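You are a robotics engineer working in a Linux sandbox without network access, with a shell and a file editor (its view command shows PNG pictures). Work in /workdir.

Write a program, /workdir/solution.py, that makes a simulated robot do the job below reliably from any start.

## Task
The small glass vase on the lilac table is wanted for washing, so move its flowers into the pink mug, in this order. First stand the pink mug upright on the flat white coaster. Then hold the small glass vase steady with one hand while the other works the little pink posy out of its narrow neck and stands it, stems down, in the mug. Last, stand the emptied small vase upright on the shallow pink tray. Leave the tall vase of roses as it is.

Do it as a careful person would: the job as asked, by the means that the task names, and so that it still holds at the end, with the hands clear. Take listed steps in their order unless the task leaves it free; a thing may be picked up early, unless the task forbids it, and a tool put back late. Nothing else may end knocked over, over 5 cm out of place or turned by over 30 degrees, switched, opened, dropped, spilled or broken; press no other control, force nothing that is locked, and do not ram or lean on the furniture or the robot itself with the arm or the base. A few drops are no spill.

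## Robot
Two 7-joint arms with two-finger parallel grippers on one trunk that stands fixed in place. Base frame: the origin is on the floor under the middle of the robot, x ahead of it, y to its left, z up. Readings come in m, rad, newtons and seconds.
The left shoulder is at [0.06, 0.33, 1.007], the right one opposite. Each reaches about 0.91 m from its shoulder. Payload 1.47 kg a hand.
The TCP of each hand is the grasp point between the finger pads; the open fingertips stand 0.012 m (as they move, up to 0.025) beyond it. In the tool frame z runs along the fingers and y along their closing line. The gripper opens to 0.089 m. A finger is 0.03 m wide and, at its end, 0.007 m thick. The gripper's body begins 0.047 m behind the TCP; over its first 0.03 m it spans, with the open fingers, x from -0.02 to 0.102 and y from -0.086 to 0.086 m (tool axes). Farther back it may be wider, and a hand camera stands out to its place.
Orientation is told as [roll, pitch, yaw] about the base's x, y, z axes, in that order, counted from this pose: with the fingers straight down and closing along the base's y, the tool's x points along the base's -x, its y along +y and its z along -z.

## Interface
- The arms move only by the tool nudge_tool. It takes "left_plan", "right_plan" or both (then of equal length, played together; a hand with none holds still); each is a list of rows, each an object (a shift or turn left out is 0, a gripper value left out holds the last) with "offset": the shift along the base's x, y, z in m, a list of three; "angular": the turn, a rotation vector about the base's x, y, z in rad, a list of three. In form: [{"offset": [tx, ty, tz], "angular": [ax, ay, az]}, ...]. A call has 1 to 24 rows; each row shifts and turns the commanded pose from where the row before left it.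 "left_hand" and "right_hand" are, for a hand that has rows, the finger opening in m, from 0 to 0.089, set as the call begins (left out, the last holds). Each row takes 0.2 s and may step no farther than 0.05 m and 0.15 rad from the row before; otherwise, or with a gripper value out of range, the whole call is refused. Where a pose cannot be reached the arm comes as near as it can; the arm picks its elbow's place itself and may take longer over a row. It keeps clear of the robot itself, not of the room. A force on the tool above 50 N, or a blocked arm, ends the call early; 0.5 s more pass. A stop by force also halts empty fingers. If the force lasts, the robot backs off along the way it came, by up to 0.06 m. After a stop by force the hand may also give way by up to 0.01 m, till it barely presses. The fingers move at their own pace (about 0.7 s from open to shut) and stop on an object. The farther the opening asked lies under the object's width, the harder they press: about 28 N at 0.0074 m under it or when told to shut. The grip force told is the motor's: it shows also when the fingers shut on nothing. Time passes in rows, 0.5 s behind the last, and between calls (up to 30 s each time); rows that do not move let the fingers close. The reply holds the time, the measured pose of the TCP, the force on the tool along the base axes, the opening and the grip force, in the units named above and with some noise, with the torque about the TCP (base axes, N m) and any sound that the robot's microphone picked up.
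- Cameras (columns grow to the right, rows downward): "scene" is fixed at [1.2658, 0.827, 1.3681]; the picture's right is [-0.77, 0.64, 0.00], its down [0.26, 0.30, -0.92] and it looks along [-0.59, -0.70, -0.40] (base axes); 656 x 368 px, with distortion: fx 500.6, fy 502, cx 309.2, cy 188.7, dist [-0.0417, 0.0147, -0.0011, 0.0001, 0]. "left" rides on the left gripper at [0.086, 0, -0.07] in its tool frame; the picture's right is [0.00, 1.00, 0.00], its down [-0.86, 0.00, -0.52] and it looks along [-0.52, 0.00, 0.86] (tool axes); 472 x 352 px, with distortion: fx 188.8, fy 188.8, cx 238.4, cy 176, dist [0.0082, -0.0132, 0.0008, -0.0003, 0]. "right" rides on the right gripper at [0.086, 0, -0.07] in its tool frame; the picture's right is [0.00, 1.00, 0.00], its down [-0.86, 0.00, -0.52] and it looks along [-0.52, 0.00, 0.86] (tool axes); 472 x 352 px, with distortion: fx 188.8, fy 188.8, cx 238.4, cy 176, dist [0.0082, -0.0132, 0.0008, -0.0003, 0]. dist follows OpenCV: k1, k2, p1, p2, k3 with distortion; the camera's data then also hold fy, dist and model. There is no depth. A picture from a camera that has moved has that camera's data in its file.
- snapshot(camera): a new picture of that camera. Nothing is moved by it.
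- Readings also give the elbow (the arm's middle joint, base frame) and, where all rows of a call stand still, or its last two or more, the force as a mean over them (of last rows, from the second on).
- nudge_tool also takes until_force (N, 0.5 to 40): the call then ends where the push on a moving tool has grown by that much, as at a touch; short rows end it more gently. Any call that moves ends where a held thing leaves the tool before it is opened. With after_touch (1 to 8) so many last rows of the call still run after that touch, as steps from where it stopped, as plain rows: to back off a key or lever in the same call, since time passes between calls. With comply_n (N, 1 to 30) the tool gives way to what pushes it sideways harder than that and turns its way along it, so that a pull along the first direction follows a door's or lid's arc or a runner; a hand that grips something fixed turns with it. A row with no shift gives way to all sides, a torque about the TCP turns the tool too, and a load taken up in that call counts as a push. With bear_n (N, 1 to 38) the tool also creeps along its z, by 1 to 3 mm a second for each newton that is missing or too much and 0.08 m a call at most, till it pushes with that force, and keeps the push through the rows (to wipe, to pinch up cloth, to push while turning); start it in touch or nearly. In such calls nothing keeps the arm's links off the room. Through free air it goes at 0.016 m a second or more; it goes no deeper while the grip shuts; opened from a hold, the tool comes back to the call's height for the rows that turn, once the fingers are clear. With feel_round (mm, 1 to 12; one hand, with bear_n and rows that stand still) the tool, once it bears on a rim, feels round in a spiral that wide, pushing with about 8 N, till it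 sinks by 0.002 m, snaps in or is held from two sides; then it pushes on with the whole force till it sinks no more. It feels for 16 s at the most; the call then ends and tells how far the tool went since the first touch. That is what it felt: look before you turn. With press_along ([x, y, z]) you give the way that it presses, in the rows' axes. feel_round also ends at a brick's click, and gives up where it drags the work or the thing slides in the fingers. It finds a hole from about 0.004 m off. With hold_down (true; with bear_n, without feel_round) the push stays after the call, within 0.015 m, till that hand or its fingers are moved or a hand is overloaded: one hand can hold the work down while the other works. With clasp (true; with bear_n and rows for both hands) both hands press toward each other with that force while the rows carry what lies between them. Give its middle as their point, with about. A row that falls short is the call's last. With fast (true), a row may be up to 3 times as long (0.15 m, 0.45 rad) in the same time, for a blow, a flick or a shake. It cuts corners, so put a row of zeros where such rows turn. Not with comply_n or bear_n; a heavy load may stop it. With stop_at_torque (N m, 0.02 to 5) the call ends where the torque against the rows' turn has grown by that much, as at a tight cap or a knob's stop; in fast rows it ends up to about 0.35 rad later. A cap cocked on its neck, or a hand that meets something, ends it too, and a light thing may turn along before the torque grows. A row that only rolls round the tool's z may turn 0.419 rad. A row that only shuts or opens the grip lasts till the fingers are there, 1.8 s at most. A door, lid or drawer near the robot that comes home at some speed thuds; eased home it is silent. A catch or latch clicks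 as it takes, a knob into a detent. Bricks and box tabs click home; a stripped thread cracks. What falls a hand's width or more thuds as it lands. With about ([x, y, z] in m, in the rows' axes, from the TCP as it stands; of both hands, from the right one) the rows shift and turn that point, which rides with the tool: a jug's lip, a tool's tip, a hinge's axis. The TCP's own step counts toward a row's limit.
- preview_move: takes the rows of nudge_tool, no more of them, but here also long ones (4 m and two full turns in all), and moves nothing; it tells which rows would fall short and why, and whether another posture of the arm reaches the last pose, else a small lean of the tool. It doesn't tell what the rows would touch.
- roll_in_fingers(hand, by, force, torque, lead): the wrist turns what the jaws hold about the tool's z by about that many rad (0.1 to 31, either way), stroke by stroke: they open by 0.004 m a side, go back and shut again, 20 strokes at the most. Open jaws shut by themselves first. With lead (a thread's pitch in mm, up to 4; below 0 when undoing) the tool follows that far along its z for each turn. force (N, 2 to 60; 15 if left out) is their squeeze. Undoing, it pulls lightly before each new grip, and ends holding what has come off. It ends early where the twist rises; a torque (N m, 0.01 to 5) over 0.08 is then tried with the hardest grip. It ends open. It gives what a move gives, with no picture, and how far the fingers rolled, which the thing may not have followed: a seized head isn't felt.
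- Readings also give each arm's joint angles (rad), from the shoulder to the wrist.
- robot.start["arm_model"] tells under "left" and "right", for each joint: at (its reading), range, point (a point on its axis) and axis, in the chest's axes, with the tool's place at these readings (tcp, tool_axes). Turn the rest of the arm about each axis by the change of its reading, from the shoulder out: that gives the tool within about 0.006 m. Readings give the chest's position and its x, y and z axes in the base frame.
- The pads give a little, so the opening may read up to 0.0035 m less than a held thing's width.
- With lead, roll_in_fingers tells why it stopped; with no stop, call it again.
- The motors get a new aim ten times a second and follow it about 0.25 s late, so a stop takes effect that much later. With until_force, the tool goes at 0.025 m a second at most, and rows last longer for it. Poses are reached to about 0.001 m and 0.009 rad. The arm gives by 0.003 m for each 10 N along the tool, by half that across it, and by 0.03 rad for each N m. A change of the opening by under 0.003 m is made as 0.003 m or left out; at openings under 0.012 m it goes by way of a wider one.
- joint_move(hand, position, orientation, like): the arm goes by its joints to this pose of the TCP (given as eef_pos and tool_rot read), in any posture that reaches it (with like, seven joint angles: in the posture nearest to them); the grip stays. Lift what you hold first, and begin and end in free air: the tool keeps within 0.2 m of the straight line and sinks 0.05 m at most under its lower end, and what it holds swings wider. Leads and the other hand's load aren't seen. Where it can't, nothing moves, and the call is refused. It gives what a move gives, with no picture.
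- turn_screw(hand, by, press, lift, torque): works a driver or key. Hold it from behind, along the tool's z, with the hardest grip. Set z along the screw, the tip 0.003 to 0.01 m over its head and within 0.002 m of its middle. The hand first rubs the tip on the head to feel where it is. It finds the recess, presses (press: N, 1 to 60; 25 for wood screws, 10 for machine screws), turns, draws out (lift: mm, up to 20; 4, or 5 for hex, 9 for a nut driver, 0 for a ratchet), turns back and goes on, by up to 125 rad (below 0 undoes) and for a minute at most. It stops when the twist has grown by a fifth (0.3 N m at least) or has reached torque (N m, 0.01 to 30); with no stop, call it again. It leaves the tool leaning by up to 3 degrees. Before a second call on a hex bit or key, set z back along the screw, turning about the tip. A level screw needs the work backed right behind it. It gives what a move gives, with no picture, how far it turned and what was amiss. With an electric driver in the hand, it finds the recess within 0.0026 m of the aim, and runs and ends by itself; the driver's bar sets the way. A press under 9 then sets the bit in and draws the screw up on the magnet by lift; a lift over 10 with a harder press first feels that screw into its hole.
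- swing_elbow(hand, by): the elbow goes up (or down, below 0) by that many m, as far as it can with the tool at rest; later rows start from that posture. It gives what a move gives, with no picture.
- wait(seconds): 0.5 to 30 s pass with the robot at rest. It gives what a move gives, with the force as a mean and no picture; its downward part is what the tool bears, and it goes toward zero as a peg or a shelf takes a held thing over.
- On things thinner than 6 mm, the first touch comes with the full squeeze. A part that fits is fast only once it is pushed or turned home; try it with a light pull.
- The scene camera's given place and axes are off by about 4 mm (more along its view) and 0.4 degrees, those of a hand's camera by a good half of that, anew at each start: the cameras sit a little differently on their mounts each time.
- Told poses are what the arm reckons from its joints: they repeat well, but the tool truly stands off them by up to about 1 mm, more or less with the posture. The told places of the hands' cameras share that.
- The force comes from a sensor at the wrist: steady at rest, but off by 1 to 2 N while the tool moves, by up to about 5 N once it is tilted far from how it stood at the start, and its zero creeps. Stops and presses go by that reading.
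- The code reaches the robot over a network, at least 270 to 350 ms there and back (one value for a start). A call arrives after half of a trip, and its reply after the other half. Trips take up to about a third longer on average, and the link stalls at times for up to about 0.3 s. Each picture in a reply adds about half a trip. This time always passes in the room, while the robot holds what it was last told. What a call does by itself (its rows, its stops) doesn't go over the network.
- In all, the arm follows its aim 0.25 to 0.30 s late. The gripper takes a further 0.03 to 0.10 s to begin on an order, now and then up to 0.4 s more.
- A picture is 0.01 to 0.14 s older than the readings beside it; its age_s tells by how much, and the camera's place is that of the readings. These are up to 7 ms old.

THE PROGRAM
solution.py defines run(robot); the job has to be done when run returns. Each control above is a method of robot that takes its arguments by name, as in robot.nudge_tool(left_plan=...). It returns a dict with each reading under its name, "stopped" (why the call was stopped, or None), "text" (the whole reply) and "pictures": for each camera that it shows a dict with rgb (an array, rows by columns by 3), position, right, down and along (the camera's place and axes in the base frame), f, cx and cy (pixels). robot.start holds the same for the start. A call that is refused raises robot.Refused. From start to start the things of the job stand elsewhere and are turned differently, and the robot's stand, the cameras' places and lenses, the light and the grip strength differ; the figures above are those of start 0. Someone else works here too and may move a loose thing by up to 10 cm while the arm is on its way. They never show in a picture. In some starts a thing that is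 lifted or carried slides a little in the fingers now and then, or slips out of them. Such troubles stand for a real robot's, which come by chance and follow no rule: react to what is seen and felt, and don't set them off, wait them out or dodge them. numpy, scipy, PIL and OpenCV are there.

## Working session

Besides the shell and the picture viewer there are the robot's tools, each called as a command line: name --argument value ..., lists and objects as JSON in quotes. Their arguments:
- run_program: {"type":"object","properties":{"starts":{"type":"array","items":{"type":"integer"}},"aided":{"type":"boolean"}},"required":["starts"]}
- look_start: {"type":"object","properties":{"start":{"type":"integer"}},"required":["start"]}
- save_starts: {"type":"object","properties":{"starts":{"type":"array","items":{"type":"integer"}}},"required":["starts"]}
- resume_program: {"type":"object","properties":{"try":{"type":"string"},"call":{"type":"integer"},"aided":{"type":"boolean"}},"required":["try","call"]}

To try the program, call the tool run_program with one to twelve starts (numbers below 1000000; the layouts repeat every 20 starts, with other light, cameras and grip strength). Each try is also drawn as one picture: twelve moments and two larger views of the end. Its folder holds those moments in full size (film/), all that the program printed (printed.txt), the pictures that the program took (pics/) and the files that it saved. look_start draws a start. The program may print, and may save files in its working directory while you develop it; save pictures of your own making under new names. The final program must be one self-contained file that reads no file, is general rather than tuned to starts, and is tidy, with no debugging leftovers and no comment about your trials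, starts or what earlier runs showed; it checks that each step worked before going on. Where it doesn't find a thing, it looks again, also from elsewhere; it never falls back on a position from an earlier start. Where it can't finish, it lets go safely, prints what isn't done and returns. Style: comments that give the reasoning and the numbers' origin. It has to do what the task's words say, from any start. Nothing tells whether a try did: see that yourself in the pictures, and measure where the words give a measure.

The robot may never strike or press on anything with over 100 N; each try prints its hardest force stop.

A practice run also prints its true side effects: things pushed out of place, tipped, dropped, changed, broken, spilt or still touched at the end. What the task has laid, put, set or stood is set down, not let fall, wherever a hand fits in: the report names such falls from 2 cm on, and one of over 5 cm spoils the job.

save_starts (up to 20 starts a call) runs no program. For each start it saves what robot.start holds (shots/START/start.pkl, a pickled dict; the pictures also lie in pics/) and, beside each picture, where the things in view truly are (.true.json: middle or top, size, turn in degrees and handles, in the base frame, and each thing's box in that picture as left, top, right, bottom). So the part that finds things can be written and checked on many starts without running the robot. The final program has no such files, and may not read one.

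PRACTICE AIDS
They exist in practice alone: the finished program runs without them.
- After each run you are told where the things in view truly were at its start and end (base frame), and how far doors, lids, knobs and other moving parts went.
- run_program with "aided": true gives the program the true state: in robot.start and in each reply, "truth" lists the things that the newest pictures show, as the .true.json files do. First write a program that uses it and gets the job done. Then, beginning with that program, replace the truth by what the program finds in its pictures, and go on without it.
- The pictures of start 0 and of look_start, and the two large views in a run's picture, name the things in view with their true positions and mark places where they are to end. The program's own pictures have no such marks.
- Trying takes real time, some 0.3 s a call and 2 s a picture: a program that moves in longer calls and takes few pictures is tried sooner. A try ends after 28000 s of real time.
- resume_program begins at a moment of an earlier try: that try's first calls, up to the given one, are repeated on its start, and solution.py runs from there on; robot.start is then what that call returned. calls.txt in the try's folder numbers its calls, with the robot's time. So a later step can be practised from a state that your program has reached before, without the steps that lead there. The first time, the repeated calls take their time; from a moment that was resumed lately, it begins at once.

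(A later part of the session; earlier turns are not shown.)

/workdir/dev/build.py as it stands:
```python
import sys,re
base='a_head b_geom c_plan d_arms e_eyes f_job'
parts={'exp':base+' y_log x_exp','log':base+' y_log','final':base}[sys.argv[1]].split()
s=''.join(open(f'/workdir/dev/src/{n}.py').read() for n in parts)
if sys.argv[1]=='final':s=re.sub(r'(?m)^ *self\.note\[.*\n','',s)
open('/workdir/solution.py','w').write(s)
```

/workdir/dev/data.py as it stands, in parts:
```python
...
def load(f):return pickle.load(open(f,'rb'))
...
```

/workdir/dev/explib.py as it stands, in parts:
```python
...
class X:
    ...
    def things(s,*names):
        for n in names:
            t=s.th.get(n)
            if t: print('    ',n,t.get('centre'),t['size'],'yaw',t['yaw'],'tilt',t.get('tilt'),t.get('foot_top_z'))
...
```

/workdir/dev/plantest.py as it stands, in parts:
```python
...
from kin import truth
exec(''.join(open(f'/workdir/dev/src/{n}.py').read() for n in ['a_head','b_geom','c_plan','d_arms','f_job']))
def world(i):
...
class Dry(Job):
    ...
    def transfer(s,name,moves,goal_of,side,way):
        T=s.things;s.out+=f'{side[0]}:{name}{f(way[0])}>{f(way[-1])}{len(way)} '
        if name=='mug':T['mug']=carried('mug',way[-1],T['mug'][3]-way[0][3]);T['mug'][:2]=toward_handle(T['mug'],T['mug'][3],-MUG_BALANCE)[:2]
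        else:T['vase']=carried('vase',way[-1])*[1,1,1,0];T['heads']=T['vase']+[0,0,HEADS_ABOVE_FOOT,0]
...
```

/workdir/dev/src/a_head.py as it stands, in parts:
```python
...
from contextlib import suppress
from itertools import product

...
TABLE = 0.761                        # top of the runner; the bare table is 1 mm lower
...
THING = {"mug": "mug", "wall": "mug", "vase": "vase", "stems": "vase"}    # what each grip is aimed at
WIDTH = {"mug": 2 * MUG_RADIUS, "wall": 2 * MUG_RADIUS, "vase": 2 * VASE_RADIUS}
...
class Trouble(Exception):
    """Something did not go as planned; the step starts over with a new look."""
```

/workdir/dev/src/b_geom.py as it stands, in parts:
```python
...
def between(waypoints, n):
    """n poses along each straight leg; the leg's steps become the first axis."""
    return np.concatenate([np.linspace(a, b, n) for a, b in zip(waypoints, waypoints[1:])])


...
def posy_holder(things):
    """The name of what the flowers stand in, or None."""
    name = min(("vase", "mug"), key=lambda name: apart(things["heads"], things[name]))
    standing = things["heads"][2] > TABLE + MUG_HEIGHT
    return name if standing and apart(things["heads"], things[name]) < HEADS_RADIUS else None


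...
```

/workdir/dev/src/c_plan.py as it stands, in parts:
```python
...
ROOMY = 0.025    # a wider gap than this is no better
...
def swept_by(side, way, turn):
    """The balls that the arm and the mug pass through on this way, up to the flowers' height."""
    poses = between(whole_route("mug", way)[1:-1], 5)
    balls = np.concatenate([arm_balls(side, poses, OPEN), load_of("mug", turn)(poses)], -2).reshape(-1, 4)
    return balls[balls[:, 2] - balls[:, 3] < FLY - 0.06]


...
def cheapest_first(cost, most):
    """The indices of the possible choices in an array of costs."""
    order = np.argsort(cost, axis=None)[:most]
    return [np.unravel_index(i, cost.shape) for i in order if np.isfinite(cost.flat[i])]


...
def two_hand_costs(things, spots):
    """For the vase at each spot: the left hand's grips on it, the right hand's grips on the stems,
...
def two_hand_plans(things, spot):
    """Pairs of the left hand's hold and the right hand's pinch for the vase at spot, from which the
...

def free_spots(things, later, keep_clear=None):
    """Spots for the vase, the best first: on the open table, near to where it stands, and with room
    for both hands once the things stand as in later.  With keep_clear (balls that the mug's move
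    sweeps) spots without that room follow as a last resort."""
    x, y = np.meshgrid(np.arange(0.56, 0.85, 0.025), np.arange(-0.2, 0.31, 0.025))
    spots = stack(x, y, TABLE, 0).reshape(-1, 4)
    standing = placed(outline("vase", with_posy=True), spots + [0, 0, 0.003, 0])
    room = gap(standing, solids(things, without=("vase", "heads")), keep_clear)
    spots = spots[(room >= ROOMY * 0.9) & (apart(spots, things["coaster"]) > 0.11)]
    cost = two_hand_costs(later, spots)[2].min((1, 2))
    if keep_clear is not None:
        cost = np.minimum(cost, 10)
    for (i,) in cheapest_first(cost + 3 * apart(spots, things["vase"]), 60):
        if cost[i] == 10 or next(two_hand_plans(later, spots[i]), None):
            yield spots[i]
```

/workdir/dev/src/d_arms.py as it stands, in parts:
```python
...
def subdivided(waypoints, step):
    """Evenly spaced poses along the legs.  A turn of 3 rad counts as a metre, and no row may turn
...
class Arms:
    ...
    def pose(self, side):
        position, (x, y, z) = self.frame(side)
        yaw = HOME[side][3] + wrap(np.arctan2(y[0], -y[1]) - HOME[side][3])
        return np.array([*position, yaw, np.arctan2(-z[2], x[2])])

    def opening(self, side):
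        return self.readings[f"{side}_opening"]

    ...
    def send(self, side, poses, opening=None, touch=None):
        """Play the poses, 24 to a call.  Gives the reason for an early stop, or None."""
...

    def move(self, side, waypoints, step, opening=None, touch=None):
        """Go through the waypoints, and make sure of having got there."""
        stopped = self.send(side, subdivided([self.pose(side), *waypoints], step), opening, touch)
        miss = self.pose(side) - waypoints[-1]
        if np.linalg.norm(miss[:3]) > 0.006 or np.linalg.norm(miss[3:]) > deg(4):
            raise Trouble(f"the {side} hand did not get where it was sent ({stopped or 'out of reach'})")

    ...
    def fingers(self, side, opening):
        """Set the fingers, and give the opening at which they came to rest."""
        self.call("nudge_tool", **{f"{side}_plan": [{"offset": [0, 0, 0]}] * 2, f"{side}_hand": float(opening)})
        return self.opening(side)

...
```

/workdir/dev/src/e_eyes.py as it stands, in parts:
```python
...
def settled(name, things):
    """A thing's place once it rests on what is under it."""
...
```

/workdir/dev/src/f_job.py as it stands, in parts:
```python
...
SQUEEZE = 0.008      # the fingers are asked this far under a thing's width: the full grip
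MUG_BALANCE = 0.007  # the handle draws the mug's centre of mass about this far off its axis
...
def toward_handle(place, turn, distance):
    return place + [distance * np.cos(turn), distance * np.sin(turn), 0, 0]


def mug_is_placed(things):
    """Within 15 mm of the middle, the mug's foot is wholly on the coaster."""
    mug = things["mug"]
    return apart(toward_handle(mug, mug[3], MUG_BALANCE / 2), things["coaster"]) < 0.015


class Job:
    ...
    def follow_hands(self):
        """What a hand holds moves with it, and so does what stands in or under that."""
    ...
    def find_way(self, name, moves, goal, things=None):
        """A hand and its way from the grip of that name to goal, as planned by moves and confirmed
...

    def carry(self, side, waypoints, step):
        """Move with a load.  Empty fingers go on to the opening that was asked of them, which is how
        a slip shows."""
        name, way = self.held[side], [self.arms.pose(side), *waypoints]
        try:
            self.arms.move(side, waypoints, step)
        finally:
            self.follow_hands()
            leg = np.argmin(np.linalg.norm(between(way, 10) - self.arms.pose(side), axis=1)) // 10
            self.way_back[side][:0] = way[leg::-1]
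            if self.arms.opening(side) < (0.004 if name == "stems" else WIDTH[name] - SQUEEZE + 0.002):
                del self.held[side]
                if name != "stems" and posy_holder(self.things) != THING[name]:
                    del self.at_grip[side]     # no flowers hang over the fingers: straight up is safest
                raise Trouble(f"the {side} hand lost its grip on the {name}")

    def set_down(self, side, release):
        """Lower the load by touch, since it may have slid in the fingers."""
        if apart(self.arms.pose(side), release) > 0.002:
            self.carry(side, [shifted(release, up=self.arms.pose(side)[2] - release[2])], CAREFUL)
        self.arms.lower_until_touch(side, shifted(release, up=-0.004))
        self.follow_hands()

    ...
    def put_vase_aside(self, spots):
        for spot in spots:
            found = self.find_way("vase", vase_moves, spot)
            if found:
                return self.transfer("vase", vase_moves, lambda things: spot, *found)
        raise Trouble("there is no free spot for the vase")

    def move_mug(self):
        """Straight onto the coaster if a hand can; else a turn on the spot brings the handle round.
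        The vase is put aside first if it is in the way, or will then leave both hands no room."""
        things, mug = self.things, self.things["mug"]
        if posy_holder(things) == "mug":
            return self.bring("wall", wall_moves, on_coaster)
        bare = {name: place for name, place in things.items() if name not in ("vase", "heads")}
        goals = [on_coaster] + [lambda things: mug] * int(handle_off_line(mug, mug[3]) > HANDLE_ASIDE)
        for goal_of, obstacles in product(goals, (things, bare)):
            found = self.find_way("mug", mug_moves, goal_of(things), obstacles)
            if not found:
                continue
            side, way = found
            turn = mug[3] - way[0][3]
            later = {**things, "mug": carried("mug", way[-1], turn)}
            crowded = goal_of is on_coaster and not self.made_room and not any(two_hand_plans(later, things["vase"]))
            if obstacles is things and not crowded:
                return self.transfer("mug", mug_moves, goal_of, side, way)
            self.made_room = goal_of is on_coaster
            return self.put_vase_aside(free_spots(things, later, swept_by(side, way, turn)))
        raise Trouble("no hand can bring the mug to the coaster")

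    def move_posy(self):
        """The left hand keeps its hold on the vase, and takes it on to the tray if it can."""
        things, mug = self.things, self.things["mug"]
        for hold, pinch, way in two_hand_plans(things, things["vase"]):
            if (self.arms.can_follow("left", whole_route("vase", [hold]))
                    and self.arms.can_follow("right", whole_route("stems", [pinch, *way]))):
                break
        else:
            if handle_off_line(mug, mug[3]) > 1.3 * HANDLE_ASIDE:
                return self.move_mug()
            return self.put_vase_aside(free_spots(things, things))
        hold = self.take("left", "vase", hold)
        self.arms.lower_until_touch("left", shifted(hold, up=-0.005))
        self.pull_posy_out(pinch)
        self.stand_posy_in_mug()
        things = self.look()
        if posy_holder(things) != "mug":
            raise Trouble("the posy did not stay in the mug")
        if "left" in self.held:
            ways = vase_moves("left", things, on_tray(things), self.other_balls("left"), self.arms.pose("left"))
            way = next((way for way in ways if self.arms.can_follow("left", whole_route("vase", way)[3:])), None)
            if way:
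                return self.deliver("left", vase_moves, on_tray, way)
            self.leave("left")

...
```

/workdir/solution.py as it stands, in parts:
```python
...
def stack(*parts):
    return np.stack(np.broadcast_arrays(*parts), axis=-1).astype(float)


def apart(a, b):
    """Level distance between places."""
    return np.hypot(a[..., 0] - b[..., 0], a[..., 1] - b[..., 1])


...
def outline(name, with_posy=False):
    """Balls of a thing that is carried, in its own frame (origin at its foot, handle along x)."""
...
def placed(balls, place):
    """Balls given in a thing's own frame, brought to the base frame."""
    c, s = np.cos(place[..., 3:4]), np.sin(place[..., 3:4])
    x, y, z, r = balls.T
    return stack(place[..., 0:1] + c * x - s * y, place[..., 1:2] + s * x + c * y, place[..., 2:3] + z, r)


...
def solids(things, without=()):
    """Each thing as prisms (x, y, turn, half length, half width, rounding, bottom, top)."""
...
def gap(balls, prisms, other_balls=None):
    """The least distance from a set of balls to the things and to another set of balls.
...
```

```bash
cd /workdir/dev; python3 - <<'E'
def sub(fn,a,b):
    s=open('/workdir/dev/src/'+fn).read();assert s.count(a)==1,(fn,a,s.count(a));open('/workdir/dev/src/'+fn,'w').write(s.replace(a,b))
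sub('f_job.py','''        for spot in spots:
            found = self.find_way("vase", vase_moves, spot)
            if found:
                return self.transfer("vase", vase_moves, lambda things: spot, *found)
        raise Trouble("there is no free spot for the vase")
''','''        """Tells whether a hand could take it to one of these spots."""
        for spot in spots:
            found = self.find_way("vase", vase_moves, spot)
            if found:
                self.transfer("vase", vase_moves, lambda things: spot, *found)
                return True
        return False
''')
sub('f_job.py','''            crowded = goal_of is on_coaster and not self.made_room and not any(two_hand_plans(later, things["vase"]))
            if obstacles is things and not crowded:
                return self.transfer("mug", mug_moves, goal_of, side, way)
            self.made_room = goal_of is on_coaster
            return self.put_vase_aside(free_spots(things, later, swept_by(side, way, turn)))
''','''            swept = swept_by(side, way, turn)
            if obstacles is bare:
                if self.put_vase_aside(chain(free_spots(things, later, swept), free_spots(things, None, swept))):
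                    return
                continue
            if goal_of is on_coaster and not self.made_room and not any(two_hand_plans(later, things["vase"])):
                self.made_room = True
                if self.put_vase_aside(free_spots(things, later, swept, within=0.15)):
                    return
            return self.transfer("mug", mug_moves, goal_of, side, way)
''')
sub('f_job.py','''            return self.put_vase_aside(free_spots(things, things))
''','''            if self.put_vase_aside(free_spots(things, things)):
                return
            raise Trouble("there is no spot where both hands reach the vase")
''')
sub('f_job.py','''        The vase is put aside first if it is in the way, or will then leave both hands no room."""''','''        The vase is put aside first if it is in the way.  So it is if the hands would have no room at
        it afterwards and a better spot is near: the mug then has less time to creep."""''')
s=open('src/c_plan.py').read();i=s.index('def free_spots')
open('src/c_plan.py','w').write(s[:i]+'''def free_spots(things, later, keep_clear=None, within=1.0):
    """Spots for the vase, the best first: on the open table, out of the balls in keep_clear, near to
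    where it stands and, unless later is None, with room for both hands once the things stand so."""
    x, y = np.meshgrid(np.arange(0.56, 0.85, 0.025), np.arange(-0.2, 0.31, 0.025))
    spots = stack(x, y, TABLE, 0).reshape(-1, 4)
    standing = placed(outline("vase", with_posy=True), spots + [0, 0, 0.003, 0])
    room = gap(standing, solids(things, without=("vase", "heads")), keep_clear)
    spots = spots[(room >= ROOMY * 0.9) & (apart(spots, things["coaster"]) > 0.11) & (apart(spots, things["vase"]) < within)]
    cost = 3 * apart(spots, things["vase"])
    if later and len(spots):
        cost += two_hand_costs(later, spots)[2].min((1, 2))
    for (i,) in cheapest_first(cost, 40):
        if not later or any(two_hand_plans(later, spots[i])):
            yield spots[i]

''')
sub('a_head.py','import product','import chain, product')
E
export OMP_NUM_THREADS=1 OPENBLAS_NUM_THREADS=1; python3 plantest.py | grep vase; python3 build.py log; python3 -c "import ast;ast.parse(open('/workdir/solution.py').read())"; python3 -m pyflakes /workdir/solution.py 2>&1 | head
```

```text
0 r:vase(0.79 -0.02 y57 p14)>(0.80 -0.11 y46 p14)4 l:mug(0.64 0.03 y-117 p55)>(0.61 -0.14 y0 p55)4 L-48 R71 in43 tray-28/4 slide:right 1s
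2 l:vase(0.74 0.10 y-33 p14)>(0.58 0.16 y-47 p14)4 r:mug(0.48 -0.03 y55 p30)>(0.87 0.02 y43 p30)4 L-47 R71 in36 tray-24/4 slide:right 1s
4 l:vase(0.74 -0.00 y-30 p14)>(0.60 0.04 y-58 p14)4 r:mug(0.57 -0.17 y97 p55)>(0.78 -0.11 y37 p55)4 L-58 R61 in45 tray-84/4 slide:right 1s
6 l:vase(0.74 0.05 y-31 p14)>(0.63 0.06 y-44 p14)4 r:mug(0.58 -0.18 y66 p55)>(0.75 -0.07 y40 p55)4 L-49 R67 in49 tray-24/4 slide:right 1s
8 l:vase(0.74 0.15 y-34 p14)>(0.76 0.19 y-81 p14)4 r:mug(0.52 0.12 y155 p75)>(0.67 -0.09 y41 p75)4 L-81 R39 in50 tray-24/4 slide:right 1s
10 l:vase(0.75 -0.05 y-88 p14)>(0.78 0.09 y-73 p14)4 r:mug(0.54 -0.04 y-68 p50)>(0.87 -0.13 y34 p50)4 L-68 R58 in43 tray-83/4 slide:right 1s
11 l:vase(0.75 -0.05 y-88 p14)>(0.75 0.16 y-48 p14)4 r:mug(0.52 0.04 y79 p35)>(0.88 -0.12 y34 p35)4 L-63 R53 in43 tray-83/4 slide:right 1s
12 l:vase(0.74 0.10 y-33 p14)>(0.80 0.03 y-51 p14)4 r:mug(0.50 -0.04 y83 p55)>(0.64 -0.01 y49 p55)4 L-61 R64 in58 tray-24/4 slide:right 1s
14 l:vase(0.74 0.05 y-31 p14)>(0.76 0.16 y-83 p14)4 l:mug(0.52 -0.02 y-137 p45)>(0.80 -0.07 y-18 p45)4 L-83 R53 in33 tray-24/4 slide:right 1s
15 l:vase(0.79 -0.00 y-33 p14)>(0.81 0.09 y-77 p14)4 r:mug(0.63 -0.14 y-82 p50)>(0.84 -0.11 y45 p50)4 L-77 R47 in44 tray-28/4 slide:right 1s
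16 l:vase(0.79 -0.05 y-51 p14)>(0.83 0.01 y-67 p14)4 r:mug(0.64 -0.07 y-46 p55)>(0.70 -0.28 y34 p55)4 L-67 R42 in33 tray-82/4 slide:right 0s
17 l:vase(0.74 0.05 y-31 p14)>(0.76 0.14 y-85 p14)4 r:mug(0.59 -0.08 y155 p65)>(0.83 -0.08 y18 p65)4 L-80 R62 in46 tray-24/4 slide:right 1s
18 l:vase(0.74 0.05 y-31 p14)>(0.63 0.08 y-37 p14)4 r:mug(0.57 -0.15 y149 p55)>(0.78 -0.07 y40 p55)4 L-47 R69 in48 tray-24/4 slide:right 1s
19 l:vase(0.74 0.05 y-36 p14)>(0.76 0.16 y-83 p14)4 r:mug(0.55 0.01 y-65 p55)>(0.70 -0.08 y81 p55)4 L-83 R43 in50 tray-24/4 slide:right 1s
python3.13: No module named pyflakes
```

run_program --starts '[45,48,54]' --aided true

```text
start 45: the program ran to its end; ended at 25 s after 18 calls; force stops 0; side effects: none; picture: runs/027_start45/film.png
truly, at the start (base frame, m): mug middle [0.499, -0.074, 0.808], turned 45.0 degrees; coaster middle [0.709, -0.182, 0.764], turned -93.0 degrees; small glass vase middle [0.75, 0.04, 0.795], turned -90.0 degrees; pink posy middle [0.75, 0.034, 0.835], turned -90.0 degrees; staff mug top [0.486, -0.087, 0.768], turned 45.0 degrees; nib drying tray middle [0.65, 0.22, 0.768], turned -90.0 degrees
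truly, at the end (base frame, m): mug middle [0.544, -0.11, 0.808], turned 43.0 degrees; coaster middle [0.709, -0.182, 0.764], turned -93.0 degrees; small glass vase middle [0.75, 0.04, 0.795], turned -90.0 degrees; pink posy middle [0.75, 0.034, 0.835], turned -90.0 degrees; staff mug top [0.531, -0.122, 0.768], turned 43.0 degrees; nib drying tray middle [0.65, 0.22, 0.768], turned -90.0 degrees
CRASH

start 48: the program ran to its end; ended at 63 s after 42 calls; force stops 0; side effects: staff mug is still touched; picture: runs/027_start48/film.png
truly, at the start (base frame, m): mug middle [0.498, 0.118, 0.808], turned -155.0 degrees; coaster middle [0.674, -0.084, 0.764], turned 89.0 degrees; small glass vase middle [0.75, 0.14, 0.795], turned -90.0 degrees; pink posy middle [0.75, 0.134, 0.835], turned -90.0 degrees; staff mug top [0.514, 0.126, 0.768], turned -155.0 degrees; nib drying tray middle [0.65, 0.32, 0.768], turned -90.0 degrees
truly, at the end (base frame, m): mug middle [0.677, -0.069, 0.847], turned 92.0 degrees; coaster middle [0.674, -0.084, 0.764], turned 89.0 degrees; small glass vase middle [0.758, 0.175, 0.795], turned -71.0 degrees; pink posy middle [0.762, 0.169, 0.835], turned -72.0 degrees; staff mug top [0.677, -0.087, 0.806], turned 92.0 degrees; nib drying tray middle [0.65, 0.32, 0.768], turned -90.0 degrees
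CRASH

start 54: the program ran to its end; ended at 65 s after 42 calls; force stops 0; side effects: none; picture: runs/027_start54/film.png
truly, at the start (base frame, m): mug middle [0.508, -0.04, 0.808], turned -129.0 degrees; coaster middle [0.802, -0.069, 0.763], turned 104.0 degrees; small glass vase middle [0.75, 0.04, 0.795], turned -90.0 degrees; pink posy middle [0.75, 0.034, 0.835], turned -90.0 degrees; staff mug top [0.519, -0.026, 0.768], turned -129.0 degrees; nib drying tray middle [0.65, 0.22, 0.768], turned -90.0 degrees
truly, at the end (base frame, m): mug middle [0.516, -0.029, 0.808], turned -143.0 degrees; coaster middle [0.802, -0.069, 0.763], turned 104.0 degrees; small glass vase middle [0.761, 0.145, 0.795], turned -142.0 degrees; pink posy middle [0.755, 0.14, 0.835], turned -141.0 degrees; staff mug top [0.53, -0.018, 0.768], turned -143.0 degrees; nib drying tray middle [0.65, 0.22, 0.768], turned -90.0 degrees
CRASH
```

```bash
cd /workdir/runs; for s in 45 48 54; do echo == $s; cut -c1-210 027_start$s/log.txt | grep -v '^ *\^\|^    ' | tail -32; done
```

```text
== 45
start  mug[499 -74 808] y45 t0 coa[709 -182 764] y-93 t0 vase[750 40 795] y-90 t0 posy[750 34 835] y-90 t0 tray[650 220 768] y-90 t1
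1 2s survey/go_home l (430 271 1040 y-32 p36) o89 F[0, 1, 0]
2 5s survey/go_home r (430 -270 1040 y32 p36) o89 F[0, 0, 0]
look 0  h 1,5 m -0,1 v -1,0 t -1,-0 c 3,1
7 11s take/approach r (459 -130 960 y60 p55) o89 F[0, 0, 0]
look 1  h -1,5 m 1,-0 v 0,-0 t -1,-0 c 4,-0
11 15s take/approach r (460 -133 911 y60 p55) o89 F[0, 0, 0]
look 2  h -1,5 m 0,-0 v 1,-0 t -1,-0 c 5,-1
15 18s transfer/take r (472 -109 874 y60 p55) o89 F[0, 0, 0]
16 21s take/straddle r (484 -91 842 y60 p55) o89 F[0, 0, 0]
17 22s take/fingers r (484 -91 842 y60 p55) o79 F[0, 0, 0]
18 25s deliver/carry r (581 -130 881 y53 p55) o70 F[0, 0, 0] STOP:stopped in row 8 (right hand): the held thing left the tool; the commanded pose is now the measured one mug[544 -110 808] y43 t0
Traceback (most recent call last):
  File "solution.py", line 1118, in carry
  File "solution.py", line 606, in move
<run_path>.Trouble: the right hand did not get where it was sent (stopped in row 8 (right hand): the held thing left the tool; the commanded pose is now the measured one)

During handling of the above exception, another exception occurred:

Traceback (most recent call last):
  File "solution.py", line 1409, in run
  File "solution.py", line 1323, in run
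  File "solution.py", line 1228, in move_mug
  File "solution.py", line 1172, in transfer
  File "solution.py", line 1155, in deliver
  File "solution.py", line 1120, in carry
  File "solution.py", line 1025, in follow_hands
TypeError: can't multiply sequence by non-int of type 'numpy.bool'
## CRASH
END coaster drift 0 mug-coa 188 posy tilt 0 posy-mug 270 vase-tray 206 vase tilt 0
== 48
look 1  h 4,3 m 1,3 v 3,3 t 4,3 c 4,0
12 17s take/approach l (676 194 830 y-34 p14) o89 F[1, 0, 0]
look 2  h 3,13 m 1,3 v 3,2 t 4,1 c 4,-1
16 23s transfer/take l (744 148 805 y-34 p14) o89 F[1, -1, 0]
17 25s take/fingers l (745 148 805 y-35 p14) o58 F[0, -1, 0] vase[753 143 795] y-88 t0 posy[755 135 835] y-89 t0
18 27s deliver/carry l (748 180 821 y-16 p14) o58 F[0, -1, -2] vase[757 177 811] y-70 t0 posy[762 170 851] y-71 t1
look 3  h 2,14 m 1,3 v* 2,-1 t 4,1 c 4,-1
22 32s set_down/lower_until_touch l (749 178 805 y-17 p14) o58 F[1, 0, 0] STOP:touch vase[759 175 795] y-71 t0 posy[763 168 835] y-72 t0
23 33s leave/fingers l (749 178 805 y-17 p14) o89 F[1, 0, 0]
24 36s deliver/leave l (672 201 830 y-17 p14) o89 F[1, -1, 0]
25 39s leave/go_home l (430 270 1040 y-32 p36) o89 F[1, 0, 0]
26 42s leave/go_home l (429 270 1040 y-32 p36) o89 F[1, -1, 0]
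look 4  h 1,8 m 2,2 v 3,1 t 4,2 c 4,-1
31 48s take/approach r (540 117 961 y155 p75) o89 F[0, 0, 1]
look 5  h 4,5 m -1,2 v 3,2 t 3,2 c 2,1
35 50s take/approach r (537 117 924 y155 p75) o89 F[0, -1, 1]
look 6  h 4,4 m -2,2 v 4,2 t 3,2 c 2,1
39 54s transfer/take r (526 123 880 y155 p75) o89 F[0, 0, 0]
40 57s take/straddle r (516 126 842 y155 p75) o89 F[0, 0, 1]
41 58s take/fingers r (516 127 842 y155 p75) o78 F[0, 0, 0]
42 62s deliver/carry r (675 -87 880 y42 p75) o78 F[0, 0, -3] mug[676 -68 847] y92 t0
Traceback (most recent call last):
  File "solution.py", line 1409, in run
  File "solution.py", line 1323, in run
  File "solution.py", line 1228, in move_mug
  File "solution.py", line 1172, in transfer
  File "solution.py", line 1155, in deliver
  File "solution.py", line 1120, in carry
  File "solution.py", line 1025, in follow_hands
TypeError: can't multiply sequence by non-int of type 'numpy.bool'
## CRASH
END coaster drift 0 mug-coa 4 posy tilt 0 posy-mug 270 vase-tray 181 vase tilt 0
== 54
22 34s set_down/lower_until_touch l (759 160 806 y-83 p14) o58 F[0, 0, 0] STOP:touch vase[761 145 795] y-142 t1 posy[756 140 835] y-141 t1
23 36s leave/fingers l (759 162 806 y-83 p14) o89 F[0, 0, 0]
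24 40s deliver/leave l (750 242 831 y-83 p14) o89 F[0, 0, 0]
25 43s leave/go_home l (428 270 1039 y-32 p35) o89 F[0, 0, 0]
26 44s leave/go_home l (430 270 1040 y-32 p36) o89 F[0, 0, 0]
look 4  h 8,8 m 2,2 v 0,5 t 1,4 c 2,4
31 51s take/approach l (568 20 959 y-138 p45) o89 F[0, 0, 0]
look 5  h 13,7 m 1,-2 v 0,4 t -0,0 c 2,3
35 54s take/approach l (567 16 901 y-137 p45) o89 F[0, 0, 0]
look 6  h 13,6 m 1,-2 v -0,3 t -1,-1 c 2,2
39 58s transfer/take l (544 -6 871 y-137 p45) o89 F[0, 0, 0]
40 61s take/straddle l (522 -25 841 y-138 p45) o89 F[0, 0, 0]
41 63s take/fingers l (522 -25 842 y-138 p45) o79 F[0, 1, 0]
42 64s deliver/carry l (573 -32 880 y-116 p45) o70 F[0, 0, 0] STOP:stopped in row 6 (left hand): the held thing left the tool; the commanded pose is now the measured one mug[516 -29 808] y-143 t0
Traceback (most recent call last):
  File "solution.py", line 1118, in carry
  File "solution.py", line 606, in move
<run_path>.Trouble: the left hand did not get where it was sent (stopped in row 6 (left hand): the held thing left the tool; the commanded pose is now the measured one)

During handling of the above exception, another exception occurred:

Traceback (most recent call last):
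  File "solution.py", line 1409, in run
  File "solution.py", line 1323, in run
  File "solution.py", line 1228, in move_mug
  File "solution.py", line 1172, in transfer
  File "solution.py", line 1155, in deliver
  File "solution.py", line 1120, in carry
  File "solution.py", line 1025, in follow_hands
TypeError: can't multiply sequence by non-int of type 'numpy.bool'
## CRASH
END coaster drift 0 mug-coa 276 posy tilt 1 posy-mug 274 vase-tray 134 vase tilt 1
```

```bash
cd /workdir/dev; python3 - <<'E'
def sub(fn,a,b):
    s=open('/workdir/dev/src/'+fn).read();assert s.count(a)==1,(fn,a,s.count(a));open('/workdir/dev/src/'+fn,'w').write(s.replace(a,b))
sub('f_job.py','''    return apart(toward_handle(mug, mug[3], MUG_BALANCE / 2), things["coaster"]) < 0.015''','''    return bool(apart(toward_handle(mug, mug[3], MUG_BALANCE / 2), things["coaster"]) < 0.015)''')
E
python3 build.py log
```

```text
(no output)
```

run_program --starts '[45,48,54,47]' --aided true

```text
start 45: the program ran to its end; ended at 126 s after 83 calls; force stops 0; side effects: none; picture: runs/028_start45/film.png
truly, at the start (base frame, m): mug middle [0.499, -0.074, 0.808], turned 45.0 degrees; coaster middle [0.709, -0.182, 0.764], turned -93.0 degrees; small glass vase middle [0.75, 0.04, 0.795], turned -90.0 degrees; pink posy middle [0.75, 0.034, 0.835], turned -90.0 degrees; staff mug top [0.486, -0.087, 0.768], turned 45.0 degrees; nib drying tray middle [0.65, 0.22, 0.768], turned -90.0 degrees
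truly, at the end (base frame, m): mug middle [0.722, -0.182, 0.813], turned 24.0 degrees; coaster middle [0.709, -0.183, 0.763], turned -95.0 degrees; small glass vase middle [0.646, 0.219, 0.799], turned -25.0 degrees; pink posy middle [0.689, -0.184, 0.842], turned -158.0 degrees; staff mug top [0.706, -0.188, 0.772], turned 24.0 degrees; nib drying tray middle [0.65, 0.22, 0.768], turned -90.0 degrees
Done: the posy stands in the mug on the coaster, and the vase on the tray.

start 48: the program ran to its end; ended at 214 s after 145 calls; force stops 0; side effects: none; picture: runs/028_start48/film.png
truly, at the start (base frame, m): mug middle [0.498, 0.118, 0.808], turned -155.0 degrees; coaster middle [0.674, -0.084, 0.764], turned 89.0 degrees; small glass vase middle [0.75, 0.14, 0.795], turned -90.0 degrees; pink posy middle [0.75, 0.134, 0.835], turned -90.0 degrees; staff mug top [0.514, 0.126, 0.768], turned -155.0 degrees; nib drying tray middle [0.65, 0.32, 0.768], turned -90.0 degrees
truly, at the end (base frame, m): mug middle [0.675, -0.084, 0.813], turned 90.0 degrees; coaster middle [0.671, -0.089, 0.763], turned 84.0 degrees; small glass vase middle [0.651, 0.318, 0.799], turned -18.0 degrees; pink posy middle [0.683, -0.099, 0.842], turned -146.0 degrees; staff mug top [0.675, -0.101, 0.772], turned 90.0 degrees; nib drying tray middle [0.65, 0.32, 0.768], turned -90.0 degrees
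Starting over: the right hand did not get where it was sent (stopped in row 6 (right hand): the held thing left the tool; the commanded pose is now the measured one).
Done: the posy stands in the mug on the coaster, and the vase on the tray.

start 54: the program ran to its end; ended at 169 s after 107 calls; force stops 0; side effects: none; picture: runs/028_start54/film.png
truly, at the start (base frame, m): mug middle [0.508, -0.04, 0.808], turned -129.0 degrees; coaster middle [0.802, -0.069, 0.763], turned 104.0 degrees; small glass vase middle [0.75, 0.04, 0.795], turned -90.0 degrees; pink posy middle [0.75, 0.034, 0.835], turned -90.0 degrees; staff mug top [0.519, -0.026, 0.768], turned -129.0 degrees; nib drying tray middle [0.65, 0.22, 0.768], turned -90.0 degrees
truly, at the end (base frame, m): mug middle [0.817, -0.066, 0.812], turned -10.0 degrees; coaster middle [0.803, -0.067, 0.763], turned 104.0 degrees; small glass vase middle [0.651, 0.216, 0.799], turned -89.0 degrees; pink posy middle [0.789, -0.069, 0.84], turned -178.0 degrees; staff mug top [0.799, -0.063, 0.772], turned -10.0 degrees; nib drying tray middle [0.65, 0.22, 0.768], turned -90.0 degrees
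Done: the posy stands in the mug on the coaster, and the vase on the tray.

start 47: the program ran to its end; ended at 126 s after 84 calls; force stops 0; side effects: none; picture: runs/028_start47/film.png
truly, at the start (base frame, m): mug middle [0.551, -0.084, 0.808], turned 126.0 degrees; coaster middle [0.709, -0.182, 0.764], turned -92.0 degrees; small glass vase middle [0.75, 0.04, 0.795], turned -90.0 degrees; pink posy middle [0.75, 0.034, 0.835], turned -90.0 degrees; staff mug top [0.561, -0.098, 0.768], turned 126.0 degrees; nib drying tray middle [0.65, 0.22, 0.768], turned -90.0 degrees
truly, at the end (base frame, m): mug middle [0.718, -0.179, 0.813], turned 34.0 degrees; coaster middle [0.708, -0.183, 0.763], turned -93.0 degrees; small glass vase middle [0.65, 0.217, 0.799], turned -31.0 degrees; pink posy middle [0.701, -0.206, 0.841], turned -129.0 degrees; staff mug top [0.703, -0.188, 0.772], turned 34.0 degrees; nib drying tray middle [0.65, 0.22, 0.768], turned -90.0 degrees
Done: the posy stands in the mug on the coaster, and the vase on the tray.
```

```bash
cd /workdir/runs; cut -c1-200 028_start48/log.txt | sed -n '24,200p'; for s in 45 54 47; do echo == $s; grep -E "BAD|MISSING|^##|^END|refuses|left the tool" 028_start$s/log.txt | cut -c1-200; done
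```

```text
40 55s take/straddle r (515 127 842 y155 p75) o89 F[0, 0, 0]
41 57s take/fingers r (515 127 842 y155 p75) o78 F[0, 0, 1]
42 61s deliver/carry r (675 -86 880 y42 p75) o78 F[0, 0, -3] mug[675 -67 843] y93 t0
look 7  h 5,6 m* 1,2 v 2,1 t 5,2 c 3,1
46 64s set_down/carry r (676 -92 880 y42 p75) o78 F[0, 0, -3] mug[676 -73 843] y93 t1
47 67s set_down/lower_until_touch r (677 -92 850 y42 p76) o78 F[0, 0, -1] STOP:touch mug[676 -74 813] y93 t0
48 68s leave/fingers r (675 -92 850 y42 p76) o89 F[0, 0, 0]
49 71s deliver/leave r (659 -106 929 y42 p76) o89 F[0, 0, 0]
50 73s leave/go_home r (431 -270 1039 y32 p36) o89 F[0, 0, 0]
51 75s leave/go_home r (430 -270 1040 y32 p36) o89 F[0, 0, 0]
look 8  h 3,6 m 5,1 v 2,1 t 5,2 c 6,-2
57 80s take/approach l (750 266 994 y-82 p7) o89 F[1, -1, 1]
look 9  h 0,5 m 4,2 v 2,0 t 4,3 c 5,-2
61 84s take/approach l (751 265 832 y-81 p7) o89 F[0, -1, 0]
look 10  h 1,6 m 5,2 v 3,-3 t 1,-6 c 7,-1
65 88s move_posy/take l (764 183 805 y-81 p7) o89 F[1, -1, 1]
66 91s take/fingers l (763 183 805 y-81 p7) o57 F[0, -1, 1] vase[765 173 795] y-70 t0 posy[767 166 835] y-72 t1
67 92s move_posy/lower_until_touch l (764 183 805 y-81 p7) o57 F[1, -1, 1] STOP:touch
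68 95s pull_posy_out/approach r (703 124 1000 y40 p-0) o62 F[1, 0, 1]
look 11  h -2,7 m 3,3 v* 1,-2 t 1,-7 c 4,-1
72 99s pull_posy_out/approach r (704 119 842 y40 p0) o62 F[0, 1, 0] REL(f81 s-2 u-7) t0
look 12  h -5,3 m 2,4 v* 1,-2 t -2,-5 c 3,-0
76 104s move_posy/pull_posy_out r (777 181 847 y40 p0) o62 F[1, 0, 0] posy[783 177 839] y-30 t21 REL(f-0 s2 u-8) t21
77 106s pull_posy_out/fingers r (777 182 846 y40 p-0) o29 F[0, 0, 0] posy[785 179 848] y-28 t16 REL(f2 s2 u1) t16
78 108s pull_posy_out/carry r (757 163 851 y40 p-0) o18 F[0, 1, 0] STOP:stopped in row 6 (right hand): the held thing left the tool; the commanded pose is now the measured one posy[766 162 856] y-48 t
## Starting over: the right hand did not get where it was sent (stopped in row 6 (right hand): the held thing left the tool; the commanded pose is now the measured one).
79 109s withdraw r (755 162 849 y40 p-0) o18 F[1, 1, 0]
80 110s set_down/carry r (775 182 849 y40 p0) o18 F[-3, 0, 1] posy[784 180 855] y-47 t7
81 112s set_down/lower_until_touch r (777 182 845 y41 p-0) o18 F[-4, 0, 2] vase[766 176 795] y-70 t1 posy[785 181 852] y-46 t8
82 115s leave/fingers r (778 181 844 y40 p-0) o88 F[3, -1, 0] posy[779 174 839] y-92 t21
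83 118s withdraw/leave r (706 118 843 y40 p-0) o88 F[1, 1, 0]
84 123s leave/go_home r (431 -269 1040 y32 p36) o88 F[0, 0, 0]
85 125s leave/go_home r (430 -270 1041 y32 p36) o88 F[0, 1, 0] mug[675 -77 813] y92 t1
86 127s leave/fingers l (764 184 805 y-81 p7) o89 F[1, -1, 1]
87 130s withdraw/leave l (751 263 830 y-81 p7) o89 F[1, -1, 0]
88 133s leave/go_home l (430 270 1040 y-32 p36) o89 F[1, -1, 0]
look 13  h -2,16 m 5,1 v 5,1 t 3,2 c 6,-4
94 139s take/approach l (748 266 995 y-76 p7) o89 F[0, -1, 0]
look 14  h -4,22 m 5,1 v 5,3 t 3,3 c 5,-4
98 143s take/approach l (748 266 830 y-76 p7) o89 F[1, -1, 0] coa[673 -84 763] y84 t1
look 15  h -11,26 m 6,1 v 4,-0 t 2,1 c 6,-4
102 148s move_posy/take l (767 186 806 y-76 p7) o89 F[1, -1, 0]
103 150s take/fingers l (767 186 806 y-76 p7) o57 F[0, -1, 0] vase[770 174 795] y-70 t0 posy[782 176 838] y-88 t21
104 151s move_posy/lower_until_touch l (768 185 806 y-76 p7) o57 F[1, -1, 1] STOP:touch
105 155s pull_posy_out/approach r (708 123 1000 y39 p-0) o62 F[1, 1, 0]
look 16  h -1,11 m 5,-2 v* -0,-0 t 2,2 c 7,-7
109 160s pull_posy_out/approach r (707 124 842 y39 p-0) o62 F[0, 1, 0] REL(f94 s3 u-4) t21
look 17  h -8,8 m 3,1 v* -0,-0 t -1,9 c 5,-4
113 165s move_posy/pull_posy_out r (781 183 846 y39 p-0) o62 F[0, 1, 0] posy[784 181 848] y-128 t28 REL(f7 s2 u2) t28
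114 166s pull_posy_out/fingers r (781 183 846 y40 p-0) o17 F[0, 1, 0] posy[794 192 857] y-126 t41 REL(f21 s-0 u11) t41
115 171s pull_posy_out/carry r (768 167 924 y39 p-0) o17 F[1, 1, 0] mug[674 -80 813] y91 t1 coa[671 -87 763] y85 t1 posy[783 176 932] y-126 t18 REL(f23 s1 u8) t18
look 18  h* -21,-6 m 3,-4 v* -0,-0 t -0,5 c 5,-9
119 177s stand_posy_in_mug/carry r (671 -109 957 y49 p0) o17 F[1, 1, 0] posy[684 -97 965] y-116 t18 REL(f23 s0 u8) t18
look 19  h* -9,-6 m 3,-4 v* -0,-0 t -1,5 c 6,-10
123 181s stand_posy_in_mug/carry r (674 -109 877 y49 p0) o17 F[0, 1, 0] posy[687 -98 885] y-116 t18 REL(f23 s1 u8) t18
124 182s stand_posy_in_mug/carry r (665 -120 877 y50 p-0) o17 F[1, 1, 0] mug[675 -83 813] y90 t1 posy[678 -108 885] y-116 t18 REL(f23 s1 u8) t18
125 184s stand_posy_in_mug/fingers r (665 -119 877 y49 p0) o55 F[1, 1, 0] posy[685 -101 856] y-154 t26 REL(f32 s5 u-21) t26
126 185s stand_posy_in_mug/fingers r (665 -119 877 y50 p-0) o89 F[1, 1, 0] posy[684 -99 842] y-146 t5 REL(f33 s3 u-35) t5
127 188s stand_posy_in_mug/straddle r (666 -119 850 y49 p0) o89 F[1, 1, 0] REL(f32 s1 u-8) t5
128 191s stand_posy_in_mug/leave r (604 -191 849 y49 p-0) o89 F[1, 1, 0] REL(f127 s1 u-7) t5
129 194s leave/go_home r (430 -271 1040 y32 p36) o89 F[0, 1, 0]
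look 20  h 11,12 m 4,-1 v* -0,-0 t -1,5 c 6,-8
134 199s deliver/carry l (638 329 842 y-24 p7) o57 F[0, -1, -1] vase[649 325 831] y-17 t0
look 21  h 10,12 m 5,2 v* -0,-1 t 0,-2 c 7,-5
138 202s set_down/carry l (640 323 842 y-24 p7) o57 F[1, -1, -1] vase[651 318 831] y-18 t0
139 205s set_down/lower_until_touch l (640 323 810 y-25 p7) o57 F[1, 0, 1] STOP:touch vase[651 318 799] y-18 t1
140 207s leave/fingers l (639 323 810 y-25 p7) o89 F[1, -1, 0]
141 210s deliver/leave l (566 356 835 y-25 p7) o89 F[1, -1, 0]
142 213s leave/go_home l (431 270 1041 y-32 p36) o89 F[1, -1, 1]
look 22  h 10,7 m 6,2 v 4,2 t 2,2 c 8,-5
## Done: the posy stands in the mug on the coaster, and the vase on the tray.
END coaster drift 6 mug-coa 15 posy tilt 5 posy-mug 9 vase-tray 2 vase tilt 1
== 45
## Done: the posy stands in the mug on the coaster, and the vase on the tray.
END coaster drift 1 mug-coa 8 posy tilt 6 posy-mug 17 vase-tray 4 vase tilt 1
== 54
## Done: the posy stands in the mug on the coaster, and the vase on the tray.
END coaster drift 2 mug-coa 6 posy tilt 5 posy-mug 11 vase-tray 4 vase tilt 1
== 47
## Done: the posy stands in the mug on the coaster, and the vase on the tray.
END coaster drift 1 mug-coa 9 posy tilt 3 posy-mug 16 vase-tray 3 vase tilt 1
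```

View /workdir/runs/028_start48/film.png

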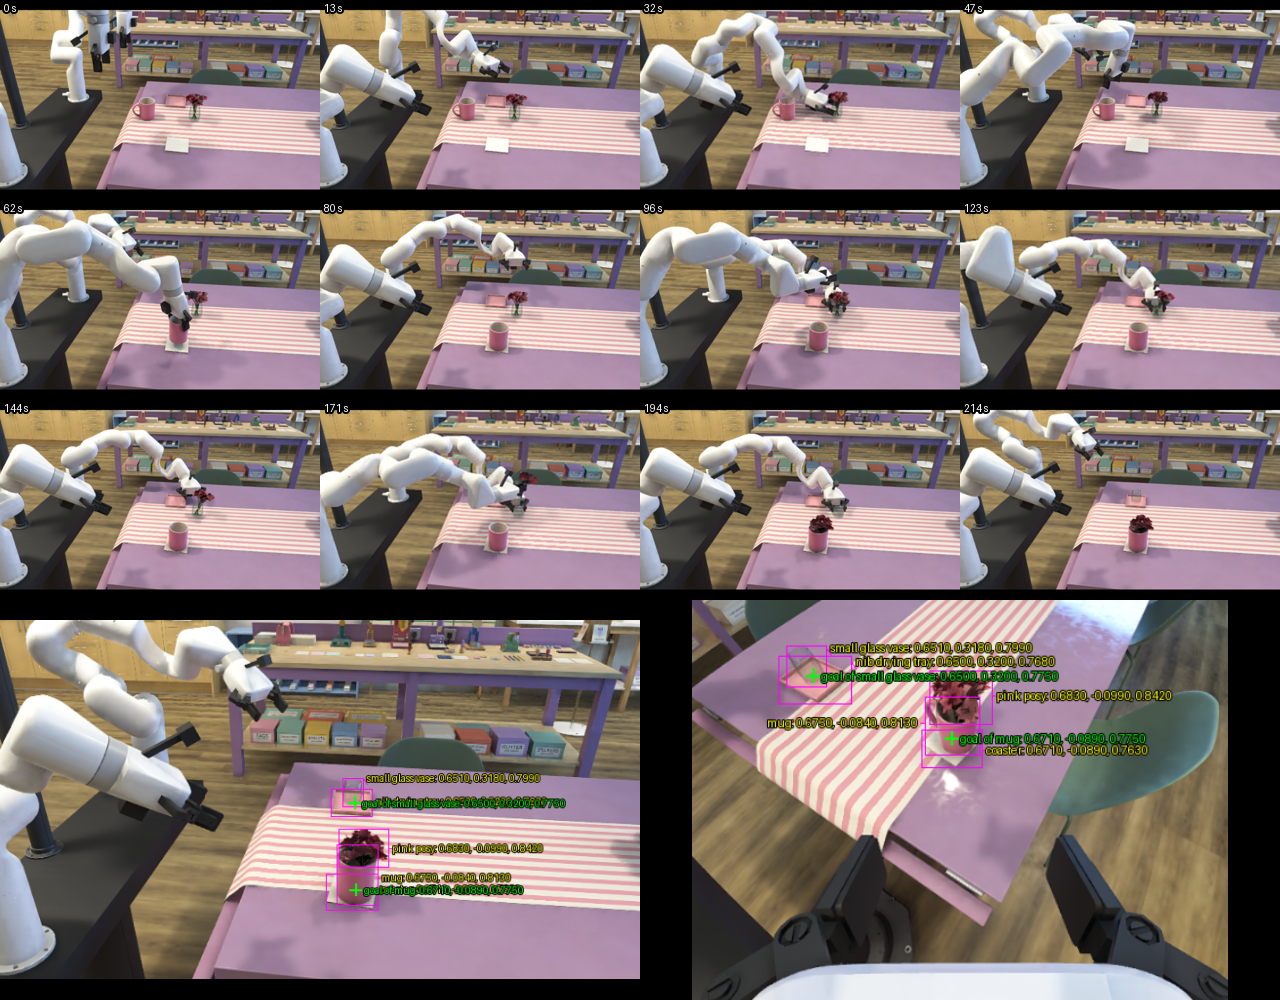

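```bash
cd /workdir/dev; python3 - <<'E'
def sub(fn,a,b):
    s=open('/workdir/dev/src/'+fn).read();assert s.count(a)==1,(fn,a,s.count(a));open('/workdir/dev/src/'+fn,'w').write(s.replace(a,b))
s=open('src/f_job.py').read();i=s.index('    def carry(');j=s.index('    def set_down')
open('src/f_job.py','w').write(s[:i]+'''    def carry(self, side, waypoints, step):
        """Move with a load.  The robot stops where that gives in the fingers.  If they have gone on to
        the opening that was asked of them it has slipped out; else it has only settled."""
        name = self.held[side]
        for _ in range(3):
            way = [self.arms.pose(side), *waypoints]
            stopped = self.arms.send(side, subdivided(way, step))
            self.follow_hands()
            leg = np.argmin(np.linalg.norm(between(way, 10) - self.arms.pose(side), axis=1)) // 10
            self.way_back[side][:0], waypoints = way[leg::-1], waypoints[leg:]
            if self.arms.opening(side) < (0.004 if name == "stems" else WIDTH[name] - SQUEEZE + 0.002):
                del self.held[side]
                if name != "stems" and posy_holder(self.things) != THING[name]:
                    del self.at_grip[side]     # no flowers hang over the fingers: straight up is safest
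                raise Trouble(f"the {name} slipped from the {side} hand")
            if "left the tool" not in str(stopped):
                break
        self.arms.check_arrival(side, waypoints[-1], stopped)

'''+s[j:])
sub('d_arms.py','''    def move(self, side, waypoints, step, opening=None, touch=None):
        """Go through the waypoints, and make sure of having got there."""
        stopped = self.send(side, subdivided([self.pose(side), *waypoints], step), opening, touch)
        miss = self.pose(side) - waypoints[-1]
''','''    def move(self, side, waypoints, step, opening=None):
        stopped = self.send(side, subdivided([self.pose(side), *waypoints], step), opening)
        self.check_arrival(side, waypoints[-1], stopped)

    def check_arrival(self, side, pose, stopped):
        miss = self.pose(side) - pose
''')
E
python3 build.py log
```

```text
(no output)
```

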